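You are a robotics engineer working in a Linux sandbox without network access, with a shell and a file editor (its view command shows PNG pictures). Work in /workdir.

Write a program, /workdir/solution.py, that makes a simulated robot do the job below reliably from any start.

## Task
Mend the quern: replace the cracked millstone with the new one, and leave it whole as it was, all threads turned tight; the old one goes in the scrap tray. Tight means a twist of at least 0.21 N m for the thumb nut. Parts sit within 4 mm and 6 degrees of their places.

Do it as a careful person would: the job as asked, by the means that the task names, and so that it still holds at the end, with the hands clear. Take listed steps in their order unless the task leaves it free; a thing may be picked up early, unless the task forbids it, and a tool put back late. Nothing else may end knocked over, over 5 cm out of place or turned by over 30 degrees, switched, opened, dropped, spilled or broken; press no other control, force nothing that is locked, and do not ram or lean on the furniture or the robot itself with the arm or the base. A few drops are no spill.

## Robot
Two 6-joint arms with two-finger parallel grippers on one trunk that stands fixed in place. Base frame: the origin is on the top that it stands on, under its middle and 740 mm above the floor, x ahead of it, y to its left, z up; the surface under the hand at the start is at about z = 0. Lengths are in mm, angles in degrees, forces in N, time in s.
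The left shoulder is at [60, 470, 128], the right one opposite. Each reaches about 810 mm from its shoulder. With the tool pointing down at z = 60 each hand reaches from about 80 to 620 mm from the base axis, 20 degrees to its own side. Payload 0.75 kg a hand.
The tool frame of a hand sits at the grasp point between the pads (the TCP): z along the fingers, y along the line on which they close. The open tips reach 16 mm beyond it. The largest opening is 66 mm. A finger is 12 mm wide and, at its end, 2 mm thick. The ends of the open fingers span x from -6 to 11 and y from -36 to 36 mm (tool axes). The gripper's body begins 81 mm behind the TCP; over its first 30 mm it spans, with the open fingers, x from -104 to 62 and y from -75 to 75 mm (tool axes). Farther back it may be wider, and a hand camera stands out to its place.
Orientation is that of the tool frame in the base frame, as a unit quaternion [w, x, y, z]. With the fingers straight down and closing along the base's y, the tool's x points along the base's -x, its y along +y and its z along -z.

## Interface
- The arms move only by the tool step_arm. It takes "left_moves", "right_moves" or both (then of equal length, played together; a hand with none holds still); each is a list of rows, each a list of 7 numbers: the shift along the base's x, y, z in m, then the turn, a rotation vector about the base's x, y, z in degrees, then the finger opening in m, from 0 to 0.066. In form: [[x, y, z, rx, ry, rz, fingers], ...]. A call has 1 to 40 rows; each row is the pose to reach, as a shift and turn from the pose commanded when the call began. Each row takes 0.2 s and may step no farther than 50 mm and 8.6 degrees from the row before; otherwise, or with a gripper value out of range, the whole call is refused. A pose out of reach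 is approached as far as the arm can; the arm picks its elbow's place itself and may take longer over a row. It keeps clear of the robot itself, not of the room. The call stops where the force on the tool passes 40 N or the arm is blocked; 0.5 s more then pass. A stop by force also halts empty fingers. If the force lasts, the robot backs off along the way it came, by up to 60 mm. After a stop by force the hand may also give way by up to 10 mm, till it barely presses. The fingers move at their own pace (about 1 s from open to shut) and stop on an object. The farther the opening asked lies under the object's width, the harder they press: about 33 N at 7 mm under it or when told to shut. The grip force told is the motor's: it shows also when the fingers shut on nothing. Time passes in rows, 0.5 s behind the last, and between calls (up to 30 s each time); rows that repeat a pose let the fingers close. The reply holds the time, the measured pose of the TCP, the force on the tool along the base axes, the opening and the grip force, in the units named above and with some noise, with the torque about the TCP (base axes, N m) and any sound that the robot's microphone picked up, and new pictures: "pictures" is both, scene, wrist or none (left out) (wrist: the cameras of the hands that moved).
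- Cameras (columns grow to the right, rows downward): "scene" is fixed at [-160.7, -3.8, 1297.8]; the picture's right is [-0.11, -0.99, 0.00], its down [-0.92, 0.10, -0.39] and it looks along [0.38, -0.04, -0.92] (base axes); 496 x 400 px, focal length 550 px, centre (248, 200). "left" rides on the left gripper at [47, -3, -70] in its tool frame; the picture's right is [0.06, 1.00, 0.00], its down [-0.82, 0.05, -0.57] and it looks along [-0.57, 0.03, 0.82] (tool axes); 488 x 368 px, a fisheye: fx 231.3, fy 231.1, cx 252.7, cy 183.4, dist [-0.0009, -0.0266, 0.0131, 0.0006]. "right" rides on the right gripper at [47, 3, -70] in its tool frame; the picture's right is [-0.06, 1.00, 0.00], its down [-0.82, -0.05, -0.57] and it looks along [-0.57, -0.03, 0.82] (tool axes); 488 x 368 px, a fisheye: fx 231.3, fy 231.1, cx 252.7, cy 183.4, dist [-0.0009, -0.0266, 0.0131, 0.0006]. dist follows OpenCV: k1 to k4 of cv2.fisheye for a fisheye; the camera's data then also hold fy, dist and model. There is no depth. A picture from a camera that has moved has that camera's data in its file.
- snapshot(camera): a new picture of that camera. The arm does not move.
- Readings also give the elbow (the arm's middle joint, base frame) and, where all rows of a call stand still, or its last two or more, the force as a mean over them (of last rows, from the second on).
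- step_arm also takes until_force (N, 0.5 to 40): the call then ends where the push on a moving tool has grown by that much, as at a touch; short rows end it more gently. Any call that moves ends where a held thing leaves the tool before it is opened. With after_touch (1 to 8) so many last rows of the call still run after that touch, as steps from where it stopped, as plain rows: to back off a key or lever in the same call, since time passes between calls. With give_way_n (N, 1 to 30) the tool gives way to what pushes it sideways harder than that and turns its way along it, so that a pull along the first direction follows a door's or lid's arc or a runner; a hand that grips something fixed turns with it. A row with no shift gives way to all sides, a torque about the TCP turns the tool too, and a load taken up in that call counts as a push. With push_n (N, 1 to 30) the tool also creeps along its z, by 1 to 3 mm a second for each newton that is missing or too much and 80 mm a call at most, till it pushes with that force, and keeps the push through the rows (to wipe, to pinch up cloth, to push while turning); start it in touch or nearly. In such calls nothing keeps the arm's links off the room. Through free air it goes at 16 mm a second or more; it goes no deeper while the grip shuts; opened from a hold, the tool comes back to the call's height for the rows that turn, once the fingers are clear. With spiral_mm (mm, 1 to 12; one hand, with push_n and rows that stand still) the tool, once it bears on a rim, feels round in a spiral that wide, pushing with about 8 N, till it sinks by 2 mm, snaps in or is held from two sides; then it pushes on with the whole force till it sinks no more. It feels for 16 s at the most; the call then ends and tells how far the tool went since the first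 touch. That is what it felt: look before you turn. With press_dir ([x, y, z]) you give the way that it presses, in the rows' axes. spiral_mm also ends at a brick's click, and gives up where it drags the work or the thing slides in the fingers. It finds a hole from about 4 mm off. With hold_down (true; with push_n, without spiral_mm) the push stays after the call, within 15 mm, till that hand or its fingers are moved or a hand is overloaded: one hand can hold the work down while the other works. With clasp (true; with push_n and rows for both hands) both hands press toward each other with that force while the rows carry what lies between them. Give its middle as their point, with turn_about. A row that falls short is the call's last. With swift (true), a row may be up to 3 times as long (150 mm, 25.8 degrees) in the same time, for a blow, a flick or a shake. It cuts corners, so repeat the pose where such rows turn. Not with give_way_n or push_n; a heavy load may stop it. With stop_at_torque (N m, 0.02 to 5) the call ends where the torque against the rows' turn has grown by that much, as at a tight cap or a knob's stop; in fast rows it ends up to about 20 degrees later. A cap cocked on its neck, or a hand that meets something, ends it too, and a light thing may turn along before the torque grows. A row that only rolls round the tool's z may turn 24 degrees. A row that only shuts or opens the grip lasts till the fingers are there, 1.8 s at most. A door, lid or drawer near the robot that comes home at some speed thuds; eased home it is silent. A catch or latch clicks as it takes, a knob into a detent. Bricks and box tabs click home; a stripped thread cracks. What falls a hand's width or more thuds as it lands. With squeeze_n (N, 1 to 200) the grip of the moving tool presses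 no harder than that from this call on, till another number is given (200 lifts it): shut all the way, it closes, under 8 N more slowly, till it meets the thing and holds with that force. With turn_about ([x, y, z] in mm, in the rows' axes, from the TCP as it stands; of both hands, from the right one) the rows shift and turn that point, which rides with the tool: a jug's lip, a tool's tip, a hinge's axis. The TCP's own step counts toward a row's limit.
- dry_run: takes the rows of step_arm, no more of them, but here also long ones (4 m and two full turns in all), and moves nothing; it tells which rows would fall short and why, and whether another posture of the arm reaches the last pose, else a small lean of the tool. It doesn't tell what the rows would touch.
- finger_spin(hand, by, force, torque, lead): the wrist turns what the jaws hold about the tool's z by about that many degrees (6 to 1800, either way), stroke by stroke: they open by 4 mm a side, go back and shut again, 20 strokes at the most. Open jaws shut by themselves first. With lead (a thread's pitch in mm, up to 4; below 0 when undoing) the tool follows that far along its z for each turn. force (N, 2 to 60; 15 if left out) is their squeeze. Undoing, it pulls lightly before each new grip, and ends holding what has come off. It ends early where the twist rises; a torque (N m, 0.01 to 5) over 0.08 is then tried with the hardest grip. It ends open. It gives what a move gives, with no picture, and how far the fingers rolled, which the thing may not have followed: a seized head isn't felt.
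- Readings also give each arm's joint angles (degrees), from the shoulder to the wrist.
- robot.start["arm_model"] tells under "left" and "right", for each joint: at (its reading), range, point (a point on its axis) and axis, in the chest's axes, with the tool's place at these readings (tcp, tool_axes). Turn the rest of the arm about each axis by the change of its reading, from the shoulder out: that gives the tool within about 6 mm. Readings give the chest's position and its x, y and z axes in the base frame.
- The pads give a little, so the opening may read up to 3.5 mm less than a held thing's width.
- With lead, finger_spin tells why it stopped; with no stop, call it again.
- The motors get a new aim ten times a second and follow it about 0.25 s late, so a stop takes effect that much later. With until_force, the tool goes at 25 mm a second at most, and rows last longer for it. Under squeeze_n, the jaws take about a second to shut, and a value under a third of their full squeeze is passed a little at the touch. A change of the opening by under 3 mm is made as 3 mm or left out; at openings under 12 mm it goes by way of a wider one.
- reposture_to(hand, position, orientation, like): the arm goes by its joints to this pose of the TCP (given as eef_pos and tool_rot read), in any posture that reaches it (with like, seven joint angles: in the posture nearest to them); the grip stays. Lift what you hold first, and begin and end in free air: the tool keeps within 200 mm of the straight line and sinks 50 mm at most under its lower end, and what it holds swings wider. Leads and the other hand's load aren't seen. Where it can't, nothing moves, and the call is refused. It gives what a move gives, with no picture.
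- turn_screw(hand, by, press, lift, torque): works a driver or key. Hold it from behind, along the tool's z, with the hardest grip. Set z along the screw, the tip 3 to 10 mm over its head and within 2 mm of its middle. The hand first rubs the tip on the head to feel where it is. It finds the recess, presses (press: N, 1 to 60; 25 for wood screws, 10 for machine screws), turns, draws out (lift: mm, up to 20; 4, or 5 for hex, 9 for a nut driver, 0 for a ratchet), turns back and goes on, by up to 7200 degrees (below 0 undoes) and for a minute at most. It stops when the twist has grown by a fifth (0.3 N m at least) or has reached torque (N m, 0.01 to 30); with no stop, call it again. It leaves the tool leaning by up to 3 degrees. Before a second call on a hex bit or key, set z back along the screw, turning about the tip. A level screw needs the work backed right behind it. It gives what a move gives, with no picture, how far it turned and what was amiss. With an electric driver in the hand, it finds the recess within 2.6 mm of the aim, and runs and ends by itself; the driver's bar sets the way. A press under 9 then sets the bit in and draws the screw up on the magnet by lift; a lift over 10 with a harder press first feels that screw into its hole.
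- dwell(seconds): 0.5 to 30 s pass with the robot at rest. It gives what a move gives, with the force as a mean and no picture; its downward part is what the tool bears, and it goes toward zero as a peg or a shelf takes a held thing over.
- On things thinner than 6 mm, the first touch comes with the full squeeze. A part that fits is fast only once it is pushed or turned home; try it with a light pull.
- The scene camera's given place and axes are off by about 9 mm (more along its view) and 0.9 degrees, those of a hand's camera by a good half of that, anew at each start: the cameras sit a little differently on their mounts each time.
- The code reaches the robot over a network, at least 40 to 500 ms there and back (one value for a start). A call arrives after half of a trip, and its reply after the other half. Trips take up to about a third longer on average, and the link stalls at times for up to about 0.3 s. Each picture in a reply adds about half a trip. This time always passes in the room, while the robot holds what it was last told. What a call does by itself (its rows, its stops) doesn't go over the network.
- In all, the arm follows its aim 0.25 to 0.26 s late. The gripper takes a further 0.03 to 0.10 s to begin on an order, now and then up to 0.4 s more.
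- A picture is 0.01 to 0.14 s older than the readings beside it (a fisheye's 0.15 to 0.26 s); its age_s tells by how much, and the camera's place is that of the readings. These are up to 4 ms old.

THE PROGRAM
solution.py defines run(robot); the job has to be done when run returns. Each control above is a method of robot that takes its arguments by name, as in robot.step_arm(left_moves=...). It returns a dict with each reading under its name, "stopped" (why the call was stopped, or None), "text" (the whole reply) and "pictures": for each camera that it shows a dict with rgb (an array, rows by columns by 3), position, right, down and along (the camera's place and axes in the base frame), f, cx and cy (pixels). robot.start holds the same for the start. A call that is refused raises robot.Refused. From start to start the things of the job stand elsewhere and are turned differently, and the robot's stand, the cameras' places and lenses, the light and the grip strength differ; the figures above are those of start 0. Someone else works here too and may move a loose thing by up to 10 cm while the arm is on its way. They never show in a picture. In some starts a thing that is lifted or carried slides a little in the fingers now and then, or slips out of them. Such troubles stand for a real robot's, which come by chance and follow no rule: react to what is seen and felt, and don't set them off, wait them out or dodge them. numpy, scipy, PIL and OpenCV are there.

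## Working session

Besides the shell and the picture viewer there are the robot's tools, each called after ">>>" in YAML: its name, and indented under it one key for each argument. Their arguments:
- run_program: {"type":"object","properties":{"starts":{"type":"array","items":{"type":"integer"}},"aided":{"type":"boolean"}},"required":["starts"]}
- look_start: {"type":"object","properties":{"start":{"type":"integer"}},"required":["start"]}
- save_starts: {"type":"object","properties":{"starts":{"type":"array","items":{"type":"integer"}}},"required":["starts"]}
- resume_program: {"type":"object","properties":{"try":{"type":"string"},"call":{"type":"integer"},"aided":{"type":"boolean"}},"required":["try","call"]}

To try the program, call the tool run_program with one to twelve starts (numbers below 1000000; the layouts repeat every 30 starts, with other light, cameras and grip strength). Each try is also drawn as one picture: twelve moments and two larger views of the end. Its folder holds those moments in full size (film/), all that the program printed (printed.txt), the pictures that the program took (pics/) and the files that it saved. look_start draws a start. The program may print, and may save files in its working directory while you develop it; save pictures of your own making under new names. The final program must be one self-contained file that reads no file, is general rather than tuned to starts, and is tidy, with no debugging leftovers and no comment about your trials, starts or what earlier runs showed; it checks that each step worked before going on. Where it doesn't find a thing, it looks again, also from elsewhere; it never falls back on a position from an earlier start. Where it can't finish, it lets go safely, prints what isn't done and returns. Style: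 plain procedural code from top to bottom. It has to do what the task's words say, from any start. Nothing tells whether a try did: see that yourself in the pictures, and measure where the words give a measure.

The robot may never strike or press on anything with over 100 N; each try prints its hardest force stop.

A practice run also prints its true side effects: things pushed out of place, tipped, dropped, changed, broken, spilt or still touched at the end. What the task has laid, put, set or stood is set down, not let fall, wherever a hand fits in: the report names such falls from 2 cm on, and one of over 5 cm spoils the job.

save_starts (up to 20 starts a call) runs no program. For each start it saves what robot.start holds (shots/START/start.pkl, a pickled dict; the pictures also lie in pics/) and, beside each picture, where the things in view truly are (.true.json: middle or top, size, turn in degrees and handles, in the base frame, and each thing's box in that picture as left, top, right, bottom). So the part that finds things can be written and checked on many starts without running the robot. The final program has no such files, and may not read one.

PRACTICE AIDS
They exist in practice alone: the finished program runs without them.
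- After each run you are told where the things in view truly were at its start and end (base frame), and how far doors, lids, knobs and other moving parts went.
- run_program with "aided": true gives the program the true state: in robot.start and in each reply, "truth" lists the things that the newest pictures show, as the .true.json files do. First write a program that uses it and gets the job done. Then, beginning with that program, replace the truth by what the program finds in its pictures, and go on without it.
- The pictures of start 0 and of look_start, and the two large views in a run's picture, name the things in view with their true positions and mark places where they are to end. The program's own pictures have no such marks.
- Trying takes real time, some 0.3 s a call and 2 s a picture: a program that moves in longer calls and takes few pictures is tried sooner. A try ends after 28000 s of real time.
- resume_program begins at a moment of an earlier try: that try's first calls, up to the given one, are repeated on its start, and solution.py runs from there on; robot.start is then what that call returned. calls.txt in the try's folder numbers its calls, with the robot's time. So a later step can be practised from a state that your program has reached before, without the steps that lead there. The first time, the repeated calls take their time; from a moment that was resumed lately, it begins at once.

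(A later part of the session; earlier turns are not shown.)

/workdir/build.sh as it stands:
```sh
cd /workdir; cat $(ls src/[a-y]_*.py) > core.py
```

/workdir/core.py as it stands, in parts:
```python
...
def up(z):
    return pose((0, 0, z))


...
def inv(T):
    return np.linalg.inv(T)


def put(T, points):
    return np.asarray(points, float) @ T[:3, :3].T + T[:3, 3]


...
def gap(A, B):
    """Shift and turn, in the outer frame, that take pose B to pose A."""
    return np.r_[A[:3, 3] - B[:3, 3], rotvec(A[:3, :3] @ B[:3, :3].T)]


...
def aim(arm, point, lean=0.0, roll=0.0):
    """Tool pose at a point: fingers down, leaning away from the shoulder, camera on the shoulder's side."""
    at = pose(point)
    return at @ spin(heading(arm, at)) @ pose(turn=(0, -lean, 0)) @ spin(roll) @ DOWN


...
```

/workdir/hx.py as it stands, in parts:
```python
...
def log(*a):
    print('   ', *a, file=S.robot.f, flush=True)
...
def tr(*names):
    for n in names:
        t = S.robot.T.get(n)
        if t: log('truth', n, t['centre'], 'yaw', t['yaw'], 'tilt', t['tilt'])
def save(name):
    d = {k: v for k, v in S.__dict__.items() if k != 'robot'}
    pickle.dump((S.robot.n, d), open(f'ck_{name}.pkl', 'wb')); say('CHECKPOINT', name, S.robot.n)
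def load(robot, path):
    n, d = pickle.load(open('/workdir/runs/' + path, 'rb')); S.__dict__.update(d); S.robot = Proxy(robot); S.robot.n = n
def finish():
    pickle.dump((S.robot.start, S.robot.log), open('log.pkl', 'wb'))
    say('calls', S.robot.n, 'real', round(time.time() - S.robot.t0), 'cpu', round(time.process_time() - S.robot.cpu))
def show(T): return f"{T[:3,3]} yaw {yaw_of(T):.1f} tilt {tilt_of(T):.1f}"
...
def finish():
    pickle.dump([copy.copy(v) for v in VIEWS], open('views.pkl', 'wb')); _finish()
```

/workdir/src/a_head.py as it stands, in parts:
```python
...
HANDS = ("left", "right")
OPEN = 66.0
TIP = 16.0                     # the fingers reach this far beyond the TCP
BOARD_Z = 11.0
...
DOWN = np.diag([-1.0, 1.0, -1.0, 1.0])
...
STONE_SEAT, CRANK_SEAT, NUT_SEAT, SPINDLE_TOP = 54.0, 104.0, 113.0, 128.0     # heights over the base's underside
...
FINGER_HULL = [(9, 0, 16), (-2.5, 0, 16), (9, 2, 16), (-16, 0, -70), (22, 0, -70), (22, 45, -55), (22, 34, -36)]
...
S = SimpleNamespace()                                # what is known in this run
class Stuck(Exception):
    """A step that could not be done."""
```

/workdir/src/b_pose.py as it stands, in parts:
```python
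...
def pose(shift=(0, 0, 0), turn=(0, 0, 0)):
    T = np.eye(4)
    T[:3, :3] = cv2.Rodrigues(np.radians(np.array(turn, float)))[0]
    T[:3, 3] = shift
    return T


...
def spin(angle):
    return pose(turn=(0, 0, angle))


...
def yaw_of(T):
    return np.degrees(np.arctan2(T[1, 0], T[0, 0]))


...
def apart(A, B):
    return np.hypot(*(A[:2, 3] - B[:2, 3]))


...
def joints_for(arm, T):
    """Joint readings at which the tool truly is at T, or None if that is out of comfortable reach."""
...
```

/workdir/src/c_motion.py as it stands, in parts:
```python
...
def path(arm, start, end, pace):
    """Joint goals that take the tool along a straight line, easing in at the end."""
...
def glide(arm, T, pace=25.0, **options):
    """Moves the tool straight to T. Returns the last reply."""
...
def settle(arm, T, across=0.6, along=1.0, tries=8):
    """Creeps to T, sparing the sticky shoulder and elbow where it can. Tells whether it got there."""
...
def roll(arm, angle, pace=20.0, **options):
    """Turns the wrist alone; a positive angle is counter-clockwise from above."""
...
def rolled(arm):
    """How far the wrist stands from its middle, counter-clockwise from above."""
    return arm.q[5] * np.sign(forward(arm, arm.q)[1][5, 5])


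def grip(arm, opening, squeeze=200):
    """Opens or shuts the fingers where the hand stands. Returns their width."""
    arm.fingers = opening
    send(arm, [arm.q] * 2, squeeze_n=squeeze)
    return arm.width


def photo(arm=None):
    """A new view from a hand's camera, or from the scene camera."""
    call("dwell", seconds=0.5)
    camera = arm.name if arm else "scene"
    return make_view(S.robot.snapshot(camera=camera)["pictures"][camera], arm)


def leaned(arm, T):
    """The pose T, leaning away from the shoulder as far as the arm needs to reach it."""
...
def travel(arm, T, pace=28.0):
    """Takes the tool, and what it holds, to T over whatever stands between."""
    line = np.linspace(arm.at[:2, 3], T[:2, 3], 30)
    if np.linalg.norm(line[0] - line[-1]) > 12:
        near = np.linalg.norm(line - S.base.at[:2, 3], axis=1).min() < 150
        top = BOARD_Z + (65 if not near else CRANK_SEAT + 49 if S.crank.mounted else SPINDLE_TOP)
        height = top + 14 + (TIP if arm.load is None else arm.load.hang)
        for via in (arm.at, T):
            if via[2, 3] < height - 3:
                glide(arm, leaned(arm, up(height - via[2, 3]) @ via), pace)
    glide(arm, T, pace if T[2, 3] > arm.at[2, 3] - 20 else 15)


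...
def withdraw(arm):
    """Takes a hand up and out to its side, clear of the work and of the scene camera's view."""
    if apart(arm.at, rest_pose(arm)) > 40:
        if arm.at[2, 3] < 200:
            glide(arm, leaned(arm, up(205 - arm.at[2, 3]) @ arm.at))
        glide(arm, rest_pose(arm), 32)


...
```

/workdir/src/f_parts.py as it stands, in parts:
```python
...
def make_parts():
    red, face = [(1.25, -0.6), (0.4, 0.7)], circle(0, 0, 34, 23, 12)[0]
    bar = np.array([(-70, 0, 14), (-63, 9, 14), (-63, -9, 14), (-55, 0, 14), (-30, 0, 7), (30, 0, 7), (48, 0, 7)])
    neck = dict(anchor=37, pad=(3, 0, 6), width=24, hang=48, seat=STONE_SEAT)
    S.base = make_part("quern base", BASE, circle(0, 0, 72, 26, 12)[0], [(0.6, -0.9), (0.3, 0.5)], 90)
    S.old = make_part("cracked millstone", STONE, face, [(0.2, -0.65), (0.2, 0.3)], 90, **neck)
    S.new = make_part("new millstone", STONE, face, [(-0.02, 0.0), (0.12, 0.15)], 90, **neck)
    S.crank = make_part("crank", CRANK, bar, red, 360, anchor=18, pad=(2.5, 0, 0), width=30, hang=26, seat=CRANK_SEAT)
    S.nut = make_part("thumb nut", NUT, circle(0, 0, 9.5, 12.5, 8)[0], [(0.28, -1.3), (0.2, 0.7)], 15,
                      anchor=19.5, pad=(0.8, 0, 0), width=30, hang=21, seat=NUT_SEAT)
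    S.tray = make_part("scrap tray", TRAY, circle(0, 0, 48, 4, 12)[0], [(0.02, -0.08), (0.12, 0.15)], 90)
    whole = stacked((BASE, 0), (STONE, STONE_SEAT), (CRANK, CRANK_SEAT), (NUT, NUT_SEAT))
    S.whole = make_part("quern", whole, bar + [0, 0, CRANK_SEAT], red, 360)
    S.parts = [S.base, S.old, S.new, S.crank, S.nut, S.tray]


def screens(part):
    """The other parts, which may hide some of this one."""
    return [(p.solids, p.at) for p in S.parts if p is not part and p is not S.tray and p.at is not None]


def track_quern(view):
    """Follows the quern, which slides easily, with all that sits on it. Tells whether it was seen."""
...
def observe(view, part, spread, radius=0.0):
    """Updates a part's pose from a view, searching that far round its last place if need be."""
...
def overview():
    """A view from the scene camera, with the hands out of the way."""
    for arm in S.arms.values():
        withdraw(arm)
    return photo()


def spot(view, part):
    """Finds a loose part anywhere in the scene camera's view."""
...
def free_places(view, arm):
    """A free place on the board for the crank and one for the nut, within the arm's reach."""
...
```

View /workdir/v/a.png

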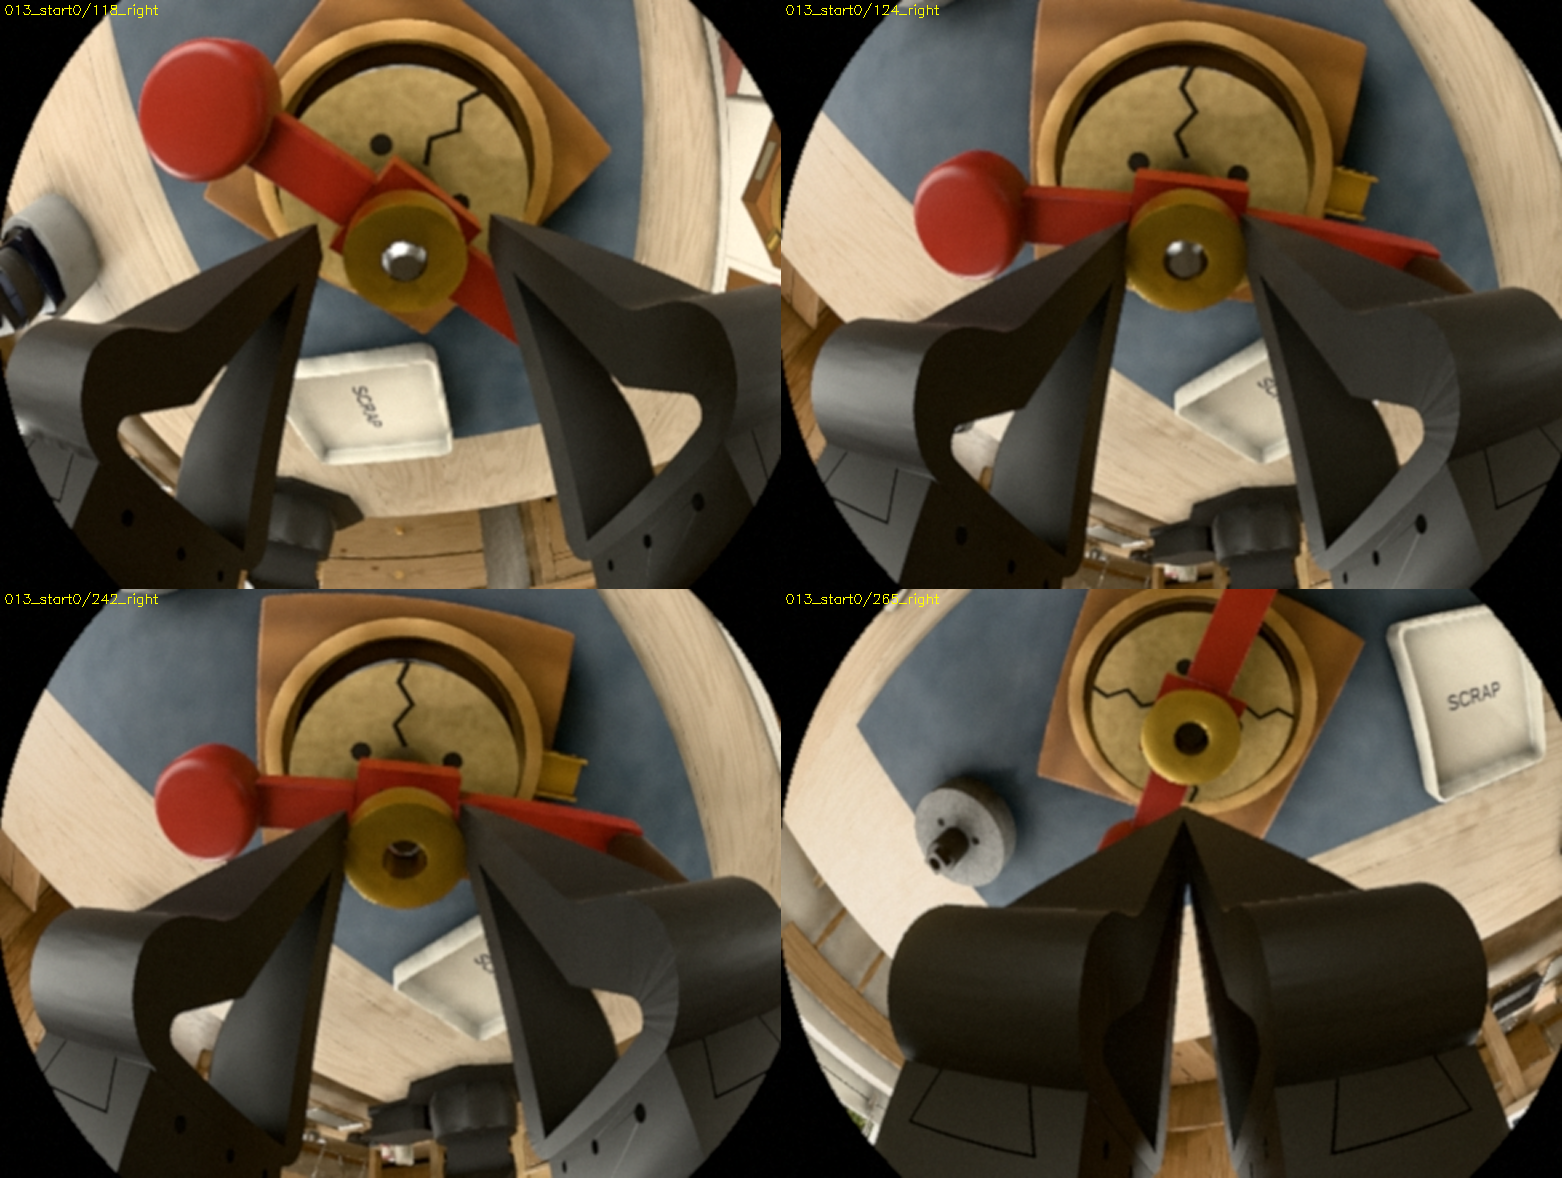

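```bash
cd /workdir && cat > t10.py <<'EOF'
import json,numpy as np,pickle
for k in range(20):
    t={x['name']:x for x in json.load(open(f'shots/{k}/pics/000_scene.true.json'))['things']}
    s=pickle.load(open(f'shots/{k}/start.pkl','rb'))
    L=np.array(s['arm_model']['left']['point'][0])+s['chest position']; R=np.array(s['arm_model']['right']['point'][0])+s['chest position']
    n=np.array(t['thumb nut']['centre']); m=np.array(t['millstone']['centre']); tr=np.array(t['scrap tray']['centre'])
    d=lambda a,b:int(np.hypot(*(a-b)[:2]))
    print(k,n[:2],'L',d(n,L),'R',d(n,R),'yaw',t['quern base']['yaw'],t['quern crank']['yaw'],t['cracked millstone']['yaw'],'stone',m,d(m,L),t['millstone']['yaw'],t['millstone']['tilt'],'tray',tr[:2],d(tr,R), L)
EOF
python3 t10.py; cat runs/008_start0/printed.txt | cut -c1-300 | head -60
```

```text
0 [311.  -5.] L 537 R 528 yaw -48.0 -48.0 -48.0 stone [303. 202.  40.] 361 93.0 0 tray [ 244. -213.] 316 [ 59.8 469.8  79.9]
1 [317.  51.] L 491 R 580 yaw -73.0 -73.0 -73.0 stone [151. 163.  40.] 320 151.0 0 tray [ 209. -151.] 352 [ 60.  470.   80.1]
2 [309.  62.] L 477 R 587 yaw -107.0 -107.0 -107.0 stone [319. 292.  40.] 314 -125.0 0 tray [ 251. -140.] 381 [ 60.1 469.9  79.9]
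3 [301.  43.] L 490 R 566 yaw -96.0 -96.0 -96.0 stone [317. 202.  40.] 371 141.0 0 tray [ 250. -147.] 374 [ 60.  470.   80.1]
4 [359.  49.] L 516 R 598 yaw -85.0 -85.0 -85.0 stone [164. 147.  39.] 339 -139.0 13 tray [ 265. -178.] 356 [ 60. 470.  80.]
5 [353. -44.] L 591 R 517 yaw -75.0 -75.0 -75.0 stone [177. 177.  40.] 315 9.0 0 tray [ 268. -263.] 293 [ 59.9 470.1  80.1]
6 [245.  52.] L 457 R 553 yaw -102.0 -102.0 -102.0 stone [187. 289.  40.] 221 -146.0 0 tray [ 226. -149.] 361 [ 60.  470.1  80. ]
7 [313.  59.] L 482 R 586 yaw -93.0 -93.0 -93.0 stone [158. 163.  40.] 322 -91.0 0 tray [ 205. -114.] 384 [ 59.9 470.1  79.8]
8 [357.  46.] L 517 R 595 yaw -86.0 -86.0 -86.0 stone [195. 199.  40.] 302 -71.0 0 tray [ 270. -141.] 390 [ 60. 470.  80.]
9 [323.  29.] L 513 R 564 yaw -82.0 -82.0 -82.0 stone [184. 237.  40.] 264 41.0 0 tray [ 254. -211.] 323 [ 59.8 470.   80. ]
10 [295.  80.] L 455 R 597 yaw -107.0 -107.0 -107.0 stone [275. 271.  40.] 293 146.0 0 tray [ 263. -139.] 387 [ 60.1 470.3  80. ]
11 [287. -22.] L 541 R 502 yaw -83.0 -83.0 -83.0 stone [203. 223.  40.] 285 103.0 0 tray [ 258. -212.] 325 [ 60.  470.1  79.9]
12 [286. -16.] L 535 R 507 yaw -72.0 -72.0 -72.0 stone [228. 187.  40.] 328 -53.0 0 tray [ 267. -230.] 316 [ 60.1 469.9  80.2]
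13 [252.  81.] L 433 R 583 yaw -83.0 -83.0 -83.0 stone [185. 324.  40.] 192 13.0 0 tray [ 222. -131.] 375 [ 59.9 470.   80. ]
14 [333.  90.] L 467 R 623 yaw -75.0 -75.0 -75.0 stone [117. 173.  36.] 302 174.0 10 tray [ 272. -154.] 380 [ 60.  470.   79.8]
15 [301.   3.] L 525 R 530 yaw -102.0 -102.0 -102.0 stone [127. 166.  38.] 311 159.0 12 tray [ 234. -200.] 321 [ 60.  470.1  79.9]
16 [294.  65.] L 467 R 584 yaw -78.0 -78.0 -78.0 stone [254. 285.  40.] 268 -81.0 0 tray [ 269. -150.] 382 [ 59.9 469.9  79.9]
17 [339.  12.] L 536 R 556 yaw -108.0 -108.0 -108.0 stone [147. 252.  40.] 234 46.0 0 tray [ 251. -199.] 331 [ 60.2 469.9  80.1]
18 [300.  80.] L 458 R 600 yaw -103.0 -103.0 -103.0 stone [213. 339.  36.] 201 -118.0 9 tray [ 276. -146.] 389 [ 59.8 470.   80. ]
19 [337. -28.] L 569 R 521 yaw -71.0 -71.0 -71.0 stone [290. 180.  40.] 370 -75.0 0 tray [ 265. -263.] 291 [ 60.  470.1  80. ]
['stopped', 'text', 'time', 'left_eef_pos', 'left_tool_rot', 'left_wrist_force', 'left_mean force', 'left_torque', 'left_grip_width', 'left_grip_force', 'left_joint angles', 'left_elbow', 'right_eef_pos', 'right_tool_rot', 'right_wrist_force', 'right_mean force', 'right_torque', 'right_grip_width', 
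 right t 94.2 cmd [309.8  -4.4 148.2] err [-0.9 -2.  -3.7] [ -0.2   0.6 171. ] F [-2.05, -3.64, -1.5] T [0.09, -0.02, 0.0] w 65.6 0.1 
    # fingers rolled: -152.0
    # strokes: 4
     truth thumb nut [311.0, -5.0, 131.0] yaw 105.0 tilt 0
     truth quern crank [313.0, -6.0, 140.0] yaw -47.0 tilt 0
     truth quern base [317.0, -12.0, 75.0] yaw -48.0 tilt 0
 right t 130.3 cmd [309.8  -4.4 148.2] err [-1.1 -2.3  4.9] [-1.1  0.5 18.9] F [-2.3, -4.28, -1.85] T [0.05, -0.09, -0.01] w 44.5 0.1 
    # fingers rolled: -180.0
    # strokes: 3
     truth thumb nut [311.0, -4.0, 132.0] yaw -75.0 tilt 0
     truth quern crank [313.0, -6.0, 140.0] yaw -47.0 tilt 0
     truth quern base [317.0, -11.0, 75.0] yaw -48.0 tilt 0
 right t 170.3 cmd [309.8  -4.4 148.2] err [-2.6 -0.7  9.3] [ -0.5   0.4 -34.2] F [-2.76, -5.49, -2.14] T [0.11, -0.04, -0.02] w 0.0 8.9 the grip shut on nothing
    # fingers rolled: -131.0
    # strokes: 3
    # stopped: the grip shut on nothing
     truth thumb nut [311.0, -4.0, 132.0] yaw 7.0 tilt 0
     truth quern crank [313.0, -6.0, 140.0] yaw -47.0 tilt 0
     truth quern base [317.0, -12.0, 75.0] yaw -48.0 tilt 0
 right t 172.6 cmd [309.8  -4.4 148.2] err [-2.5 -0.6  9.4] [ -0.5   0.3 -34.2] F [-2.47, -4.94, -1.97] T [0.06, 0.02, -0.04] w 0.0 8.5 the jaws are shut, and hold nothing
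    # fingers rolled: 0.0
    # strokes: 0
    # stopped: the jaws are shut, and hold nothing
     truth thumb nut [311.0, -4.0, 132.0] yaw 7.0 tilt 0
     truth quern crank [313.0, -6.0, 140.0] yaw -47.0 tilt 0
     truth quern base [317.0, -12.0, 75.0] yaw -48.0 tilt 0
 right t 174.9 cmd [309.8  -4.4 148.2] err [-2.4 -0.5  9.6] [ -0.5   0.3 -34.2] F [-2.42, -3.9, -1.25] T [0.1, -0.02, -0.01] w 0.0 8.8 the jaws are shut, and hold nothing
    # fingers rolled: 0.0
    # strokes: 0
    # stopped: the jaws are shut, and hold nothing
     truth thumb nut [311.0, -4.0, 132.0] yaw 7.0 tilt 0
     truth quern crank [313.0, -6.0, 140.0] yaw -47.0 tilt 0
     truth quern base [317.0, -12.0, 75.0] yaw -48.0 tilt 0
 right t 177.3 cmd [309.8  -4.4 148.2] err [-2.3 -0.4  9.6] [ -0.5   0.3 -34.2] F [-1.87, -3.56, -1.03] T [0.06, 0.01, 0.01] w 0.0 8.6 the jaws are shut, and hold nothing
    # fingers rolled: 0.0
    # strokes: 0
    # stopped: the jaws are shut, and hold nothing
     truth thumb nut [311.0, -4.0, 132.0] yaw 7.0 tilt 0
     truth quern crank [313.0, -6.0, 140.0] yaw -47.0 tilt 0
     truth quern base [317.0, -12.0, 75.0] yaw -48.0 tilt 0
 right t 179.6 cmd [309.8  -4.4 148.2] err [-2.2 -0.4  9.6] [ -0.5   0.3 -34.2] F [-1.61, -3.05, -0.88] T [0.09, 0.05, 0.0] w 0.0 8.7 the jaws are shut, and hold nothing
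    # fingers rolled: 0.0
    # strokes: 0
    # stopped: the jaws are shut, and hold nothing
     truth thumb nut [311.0, -4.0, 132.0] yaw 7.0 tilt 0
     truth quern crank [313.0, -6.0, 140.0] yaw -47.0 tilt 0
     truth quern base [317.0, -12.0, 75.0] yaw -48.0 tilt 0
 right t 181.9 cmd [309.8  -4.4 148.2] err [-2.2 -0.3  9.6] [ -0.5   0.3 -34.2] F [-1.4, -2.52, -0.79] T [0.04, -0.01, -0.04] w 0.0 8.0 the jaws are shut, and hold nothing
    # fingers rolled: 0.0
    # strokes: 0
    # stopped: the jaws are shut, and hold nothing
     truth thumb nut [311.0, -4.0, 132.0] yaw 7.0 tilt 0
     truth quern crank [313.0, -6.0, 140.0] yaw -47.0 tilt 0
     truth quern base [317.0, -12.0, 75.0] yaw -48.0 tilt 0
```

```bash
cd /workdir && cat > src/g_hands.py <<'EOF'
# ---------------------------------------------------------------- picking and placing

def hold_of(part, turn, lean=0.0):
    """The tool's pose in the part's frame when it holds the part."""
    return up(part.anchor) @ spin(turn) @ pose(turn=(0, -lean, 0)) @ DOWN @ pose(-np.array(part.pad, float))


def clearance(T, part):
    """The least distance between the open hand at T and the things that stand round a part."""
    body = [(x, y, -81) for x in np.linspace(-104, 62, 12) for y in np.linspace(-75, 75, 11)]
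    fingers = (np.array(FINGER_HULL, float) + [0, JAWS / 2, 0])[3:]
    P, least = put(T, np.vstack([body, CAMERA_HULL, fingers, fingers * [1, -1, 1]])), 99.0
    for solids, place in screens(part):
        x, y, z = put(inv(place), P).T
        for solid in solids:
            if solid[0] == "box":
                aside = np.hypot(x - x.clip(*solid[1:3]), y - y.clip(*solid[3:5]))
            else:
                aside = np.hypot(x, y) - solid[2] if solid[0] in ("tube", "lip") else np.hypot(x - solid[1], y - solid[2]) - solid[3]
            least = min(least, np.hypot(aside.clip(0), (z - solid[-1]).clip(0)).min())
    return least


def choose_hold(arm, part, goal):
    """The most upright hold in which the arm can take the part from where it is to the goal."""
    places = [P for at in (part.at, goal) for P in (at, up(max(25, over_spindle(at) + 16)) @ at)]
    turns = (0, 180) if part is S.crank else np.arange(0, 360, 10)
    for lean in range(0, 36, 4):
        options = []
        for turn, sign in [(turn, sign) for turn in turns for sign in ((1, -1) if lean else (1,))]:
            hold, joints = hold_of(part, turn, sign * lean), []
            for P in places[::-1]:
                joints.append(joints_for(arm, P @ hold))
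                if joints[-1] is None:
                    break
            else:
                room = min(clearance(P @ hold, part) for P in places[::2])
                wrist = np.abs(joints)[:, 5].max()
                options.append((10 * max(0, 20 - room) + 0.1 * wrist + 2 * max(0, wrist - 140) + 30 * (sign < 0), hold))
        if options:
            return min(options, key=lambda option: option[0])[1]
    raise Stuck(f"the {arm.name} arm cannot carry the {part.name} to its place")


def over_spindle(at):
    """How far a part at this pose has to rise to be clear of the spindle."""
    return S.base.at[2, 3] + SPINDLE_TOP - at[2, 3] if apart(at, S.base.at) < 20 else 0.0


def holds(arm, part):
    return part.width - 4.5 < arm.width < part.width + 2


def look_at(arm, part, radius=0.0):
    """Updates a part's pose, and the quern's if the part sits on it, from the hand's camera."""
    view = photo(arm)
    if part.mounted:
        return track_quern(view) and observe(view, part, [0.7, 0.7, 3 if part is S.nut else 0.5, 0.3, 0.3, 4])
    return observe(view, part, [15, 15, 3, 4, 4, 15], radius)


def close_in(arm, part, hold):
    """Brings the open fingers round the part by sight. Tells whether they got there."""
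    for _ in range(4):
        settle(arm, part.at @ hold, 0.9, 1.3, 5)
        if not look_at(arm, part):
            return False
        error = gap(part.at @ hold, arm.at)
        if np.hypot(*error[:2]) < 1.4 and abs(error[2]) < 2 and np.linalg.norm(error[3:]) < 2.5:
            return True
    return False


def take(arm, part):
    arm.load, arm.held, part.mounted = part, inv(arm.at) @ part.at, False


def pick(arm, part, goal):
    """Finds the part with the hand's camera and grips it in a way that suits its goal."""
    for _ in range(6):
        hold, expected = choose_hold(arm, part, goal), part.at
        arm.fingers = JAWS
        travel(arm, leaned(arm, up(45 if part.mounted else 85) @ part.at @ hold))
        if not look_at(arm, part, 120):
            find_again(part)
            continue
        if apart(part.at, expected) > 25:
            continue
        hold = choose_hold(arm, part, goal)
        glide(arm, up(22) @ part.at @ hold, 15)
        if not look_at(arm, part):
            continue
        glide(arm, part.at @ hold, 8)
        if close_in(arm, part, hold):
            grip(arm, 0, part.squeeze)
            if holds(arm, part):
                return take(arm, part)
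            grip(arm, JAWS)
    raise Stuck(f"the {part.name} could not be gripped")


def find_again(part):
    view = overview()
    if not (track_quern(view) if part.mounted else spot(view, part)):
        raise Stuck(f"the {part.name} was not found")


def check_load(arm, view=None):
    """Makes sure that the hand still holds its part and, from a view, finds how it sits in the fingers."""
    part = arm.load
    if not holds(arm, part):
        arm.load = None
        raise Slipped(part.name)
    if view is not None and observe(view, part, [2, 2, 2, 3, 3, 3]):
        arm.held = inv(arm.at) @ part.at


def lift(arm):
    """Raises the held part straight up, step by step, till it is clear of its support."""
    start, height = arm.at, max(20, over_spindle(arm.load.at) + 8)
    for _ in range(14):
        risen = arm.at[2, 3] - start[2, 3]
        if risen > height:
            return check_load(arm, photo(arm))
        glide(arm, up(min(risen + (10 if risen < 3 else 20), height + 6)) @ start, 6)
        check_load(arm)
    raise Stuck(f"the {arm.load.name} does not lift")


def lower(arm, goal):
    """Lowers the held part towards the goal till it bears on something. Returns how far above it stays."""
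    T, lag = goal @ inv(arm.held), 0.0
    for _ in range(25):
        above = arm.at[2, 3] - T[2, 3]
        stride = np.clip(above - 2, 4, 15)
        glide(arm, up(above - stride) @ T, 6)
        check_load(arm)
        sunk = above - (arm.at[2, 3] - T[2, 3])
        lag = lag + stride - sunk if sunk < 0.3 * stride else 0.0
        if lag > 7:
            break
    return arm.at[2, 3] - T[2, 3]


def release(arm):
    """Opens the fingers and takes them up off the part."""
    arm.load = None
    grip(arm, JAWS)
    glide(arm, leaned(arm, up(45) @ arm.at), 15)


def set_down(arm, goal):
    """Carries the held part to a level place and stands it there."""
    travel(arm, up(30) @ goal @ inv(arm.held))
    check_load(arm, photo(arm))
    lower(arm, goal)
    release(arm)


# ---------------------------------------------------------------- the thumb nut

def nut_hold(arm):
    """The hold on the nut with the wrist as it stands."""
    return inv(S.nut.at) @ pose(S.nut.at[:3, 3]) @ hold_of(S.nut, yaw_of(arm.at) + 180)


def nut_height():
    """How far the nut stands above its seat."""
    return S.nut.at[2, 3] - S.base.at[2, 3] - NUT_SEAT


def grip_nut(arm, wrist, squeeze):
    """Rolls the open hand to that wrist angle and grips the nut on the spindle."""
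    arm.fingers = NUT_JAWS
    for _ in range(5):
        above = up(28) @ S.nut.at @ nut_hold(arm)
        if apart(arm.at, above) > 5:
            travel(arm, aim(arm, above[:3, 3]))
            if not look_at(arm, S.nut):
                find_again(S.nut)
                continue
        if abs(wrist - rolled(arm)) > 5:
            roll(arm, wrist - rolled(arm))
        if close_in(arm, S.nut, nut_hold(arm)):
            grip(arm, 0, squeeze)
            if holds(arm, S.nut):
                return
            grip(arm, NUT_JAWS)
        glide(arm, above, 15)
        look_at(arm, S.nut)
    raise Stuck("the thumb nut could not be gripped")


def unscrew(arm):
    """Turns the nut stroke by stroke till a light pull takes it off the spindle."""
    for _ in range(14):
        grip_nut(arm, -STROKE, 20)
        height = nut_height()
        roll(arm, STROKE - rolled(arm))
        log("stroke from", height); tr("thumb nut", "quern base")
        if height > 6.8 and holds(arm, S.nut):
            here = arm.at
            glide(arm, up(10) @ here, 4)
            if arm.at[2, 3] - here[2, 3] > 1.5:
                return take(arm, S.nut)
            glide(arm, here, 8)
        grip(arm, NUT_JAWS)
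    raise Stuck("the thumb nut does not come off")


EOF
python3 - <<'EOF'
import re
p='/workdir/src/a_head.py'; s=open(p).read()
s=s.replace('OPEN = 66.0\n','OPEN, JAWS, NUT_JAWS = 66.0, 52.0, 44.0      # finger openings: widest, round a part, round the mounted nut\nSTROKE = 160.0                 # the wrist rolls this far to either side\n')
s=s.replace('\nSLACK =','CAMERA_HULL = [(x, y, -55) for x in (35, 70) for y in (-20, 20)]\n\nSLACK =')
s=s.replace('''    """A step that could not be done."""
''','''    """A step that could not be done."""


class Slipped(Exception):
    """The held part has left the fingers."""
''')
open(p,'w').write(s)
p='/workdir/src/f_parts.py'; s=open(p).read()
s=s.replace('hang=48, seat=STONE_SEAT)','hang=48, seat=STONE_SEAT, squeeze=200)').replace('hang=26, seat=CRANK_SEAT)','hang=26, seat=CRANK_SEAT, squeeze=200)').replace('hang=21, seat=NUT_SEAT)','hang=21, seat=NUT_SEAT, squeeze=20)')
open(p,'w').write(s)
p='/workdir/src/c_motion.py'; s=open(p).read()
s=s.replace('.min() < 150','.min() < 170')
open(p,'w').write(s)
EOF
sh build.sh
cat > solution.py <<'EOF'
import sys; sys.path.insert(0, '/workdir')
from hx import *
def run(robot):
    load(robot, '010_start0/ck_cal.pkl')
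    base = S.base.at; make_parts(); S.base.at = base
    for arm in S.arms.values(): arm.held = None; arm.load = None
    for p in (S.old, S.crank, S.nut): p.at = base @ up(p.seat); p.mounted = True
    try:
        view = overview()
        spot(view, S.new); spot(view, S.tray); tr('millstone', 'scrap tray')
        arm = min(S.arms.values(), key=lambda a: apart(pose(a.points[0]), S.base.at))
        _, S.crank_place, S.nut_place = free_places(view, arm)
        log(show(S.crank_place), show(S.nut_place))
        unscrew(arm); save('unscrewed')
        lift(arm); tr('thumb nut')
        goal = pose(S.nut_place[:3, 3]) @ spin(0)
        goal = min((goal @ spin(a) for a in range(0, 360, 10)), key=lambda g: abs(gap(g @ inv(arm.held), aim(arm, g[:3, 3]))[3:]).max() - 5 * min(20, clearance(g @ inv(arm.held), S.nut)))
        set_down(arm, goal); look_at(arm, S.nut); tr('thumb nut'); save('nut')
        pick(arm, S.crank, S.crank_place); lift(arm); tr('quern crank', 'quern base'); set_down(arm, S.crank_place); look_at(arm, S.crank); tr('quern crank'); save('crank')
        arm = S.arms['right']
        goal = pose(S.tray.at[:3, 3] + [0, 0, 4], (0, 0, yaw_of(S.old.at)))
        pick(arm, S.old, goal); lift(arm); tr('cracked millstone', 'quern base'); set_down(arm, goal); look_at(arm, S.old); tr('cracked millstone', 'scrap tray'); save('old')
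        withdraw(arm)
        arm = S.arms['left']
        pick(arm, S.new, S.base.at @ up(STONE_SEAT)); lift(arm); tr('millstone'); save('new')
    finally:
        finish()
EOF
```

```text
(no output)
```

>>> resume_program:
  try: "010_start0"
  call: 85
  aided: true

```text
start 0: the program crashed; ended at 479 s after 219 calls; force stops 0; side effects: none; picture: runs/015_start0/film.png
truly, at the start (base frame, mm): quern base middle [317.0, -12.0, 75.0], turned -48.0 degrees; millstone middle [303.0, 202.0, 40.0], turned 93.0 degrees; quern crank middle [312.0, -6.0, 140.0], turned -48.0 degrees; thumb nut middle [311.0, -5.0, 130.0], turned -48.0 degrees; cracked millstone middle [311.0, -5.0, 94.0], turned -48.0 degrees; scrap top [244.0, -213.0, 15.0], turned -88.0 degrees; scrap tray middle [244.0, -213.0, 22.0], turned -88.0 degrees; quern board middle [308.0, -18.0, 6.0], turned -88.0 degrees; quern leaflet middle [645.0, -22.0, 133.0], turned -77.0 degrees
truly, at the end (base frame, mm): quern base middle [317.0, -12.0, 75.0], turned -48.0 degrees; millstone middle [303.0, 202.0, 40.0], turned 93.0 degrees; quern crank middle [397.0, -176.0, 36.0], turned 59.0 degrees; thumb nut middle [423.0, -242.0, 18.0], turned -167.0 degrees; cracked millstone middle [311.0, -5.0, 94.0], turned -48.0 degrees; scrap top [244.0, -213.0, 15.0], turned -88.0 degrees; quern board middle [308.0, -18.0, 6.0], turned -88.0 degrees; scrap tray middle [244.0, -213.0, 22.0], turned -88.0 degrees; quern leaflet middle [645.0, -22.0, 133.0], turned -77.0 degrees
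CHECKPOINT unscrewed 160
CHECKPOINT nut 181
CHECKPOINT crank 215
calls 304 real 459 cpu 10
Traceback (most recent call last):
  File "solution.py", line 22, in run
    pick(arm, S.old, goal); lift(arm); tr('cracked millstone', 'quern base'); set_down(arm, goal); look_at(arm, S.old); tr('cracked millstone', 'scrap tray'); save('old')
    ~~~~^^^^^^^^^^^^^^^^^^
  File "/workdir/core.py", line 915, in pick
    raise Stuck(f"the {part.name} could not be gripped")
core.Stuck: the cracked millstone could not be gripped
```

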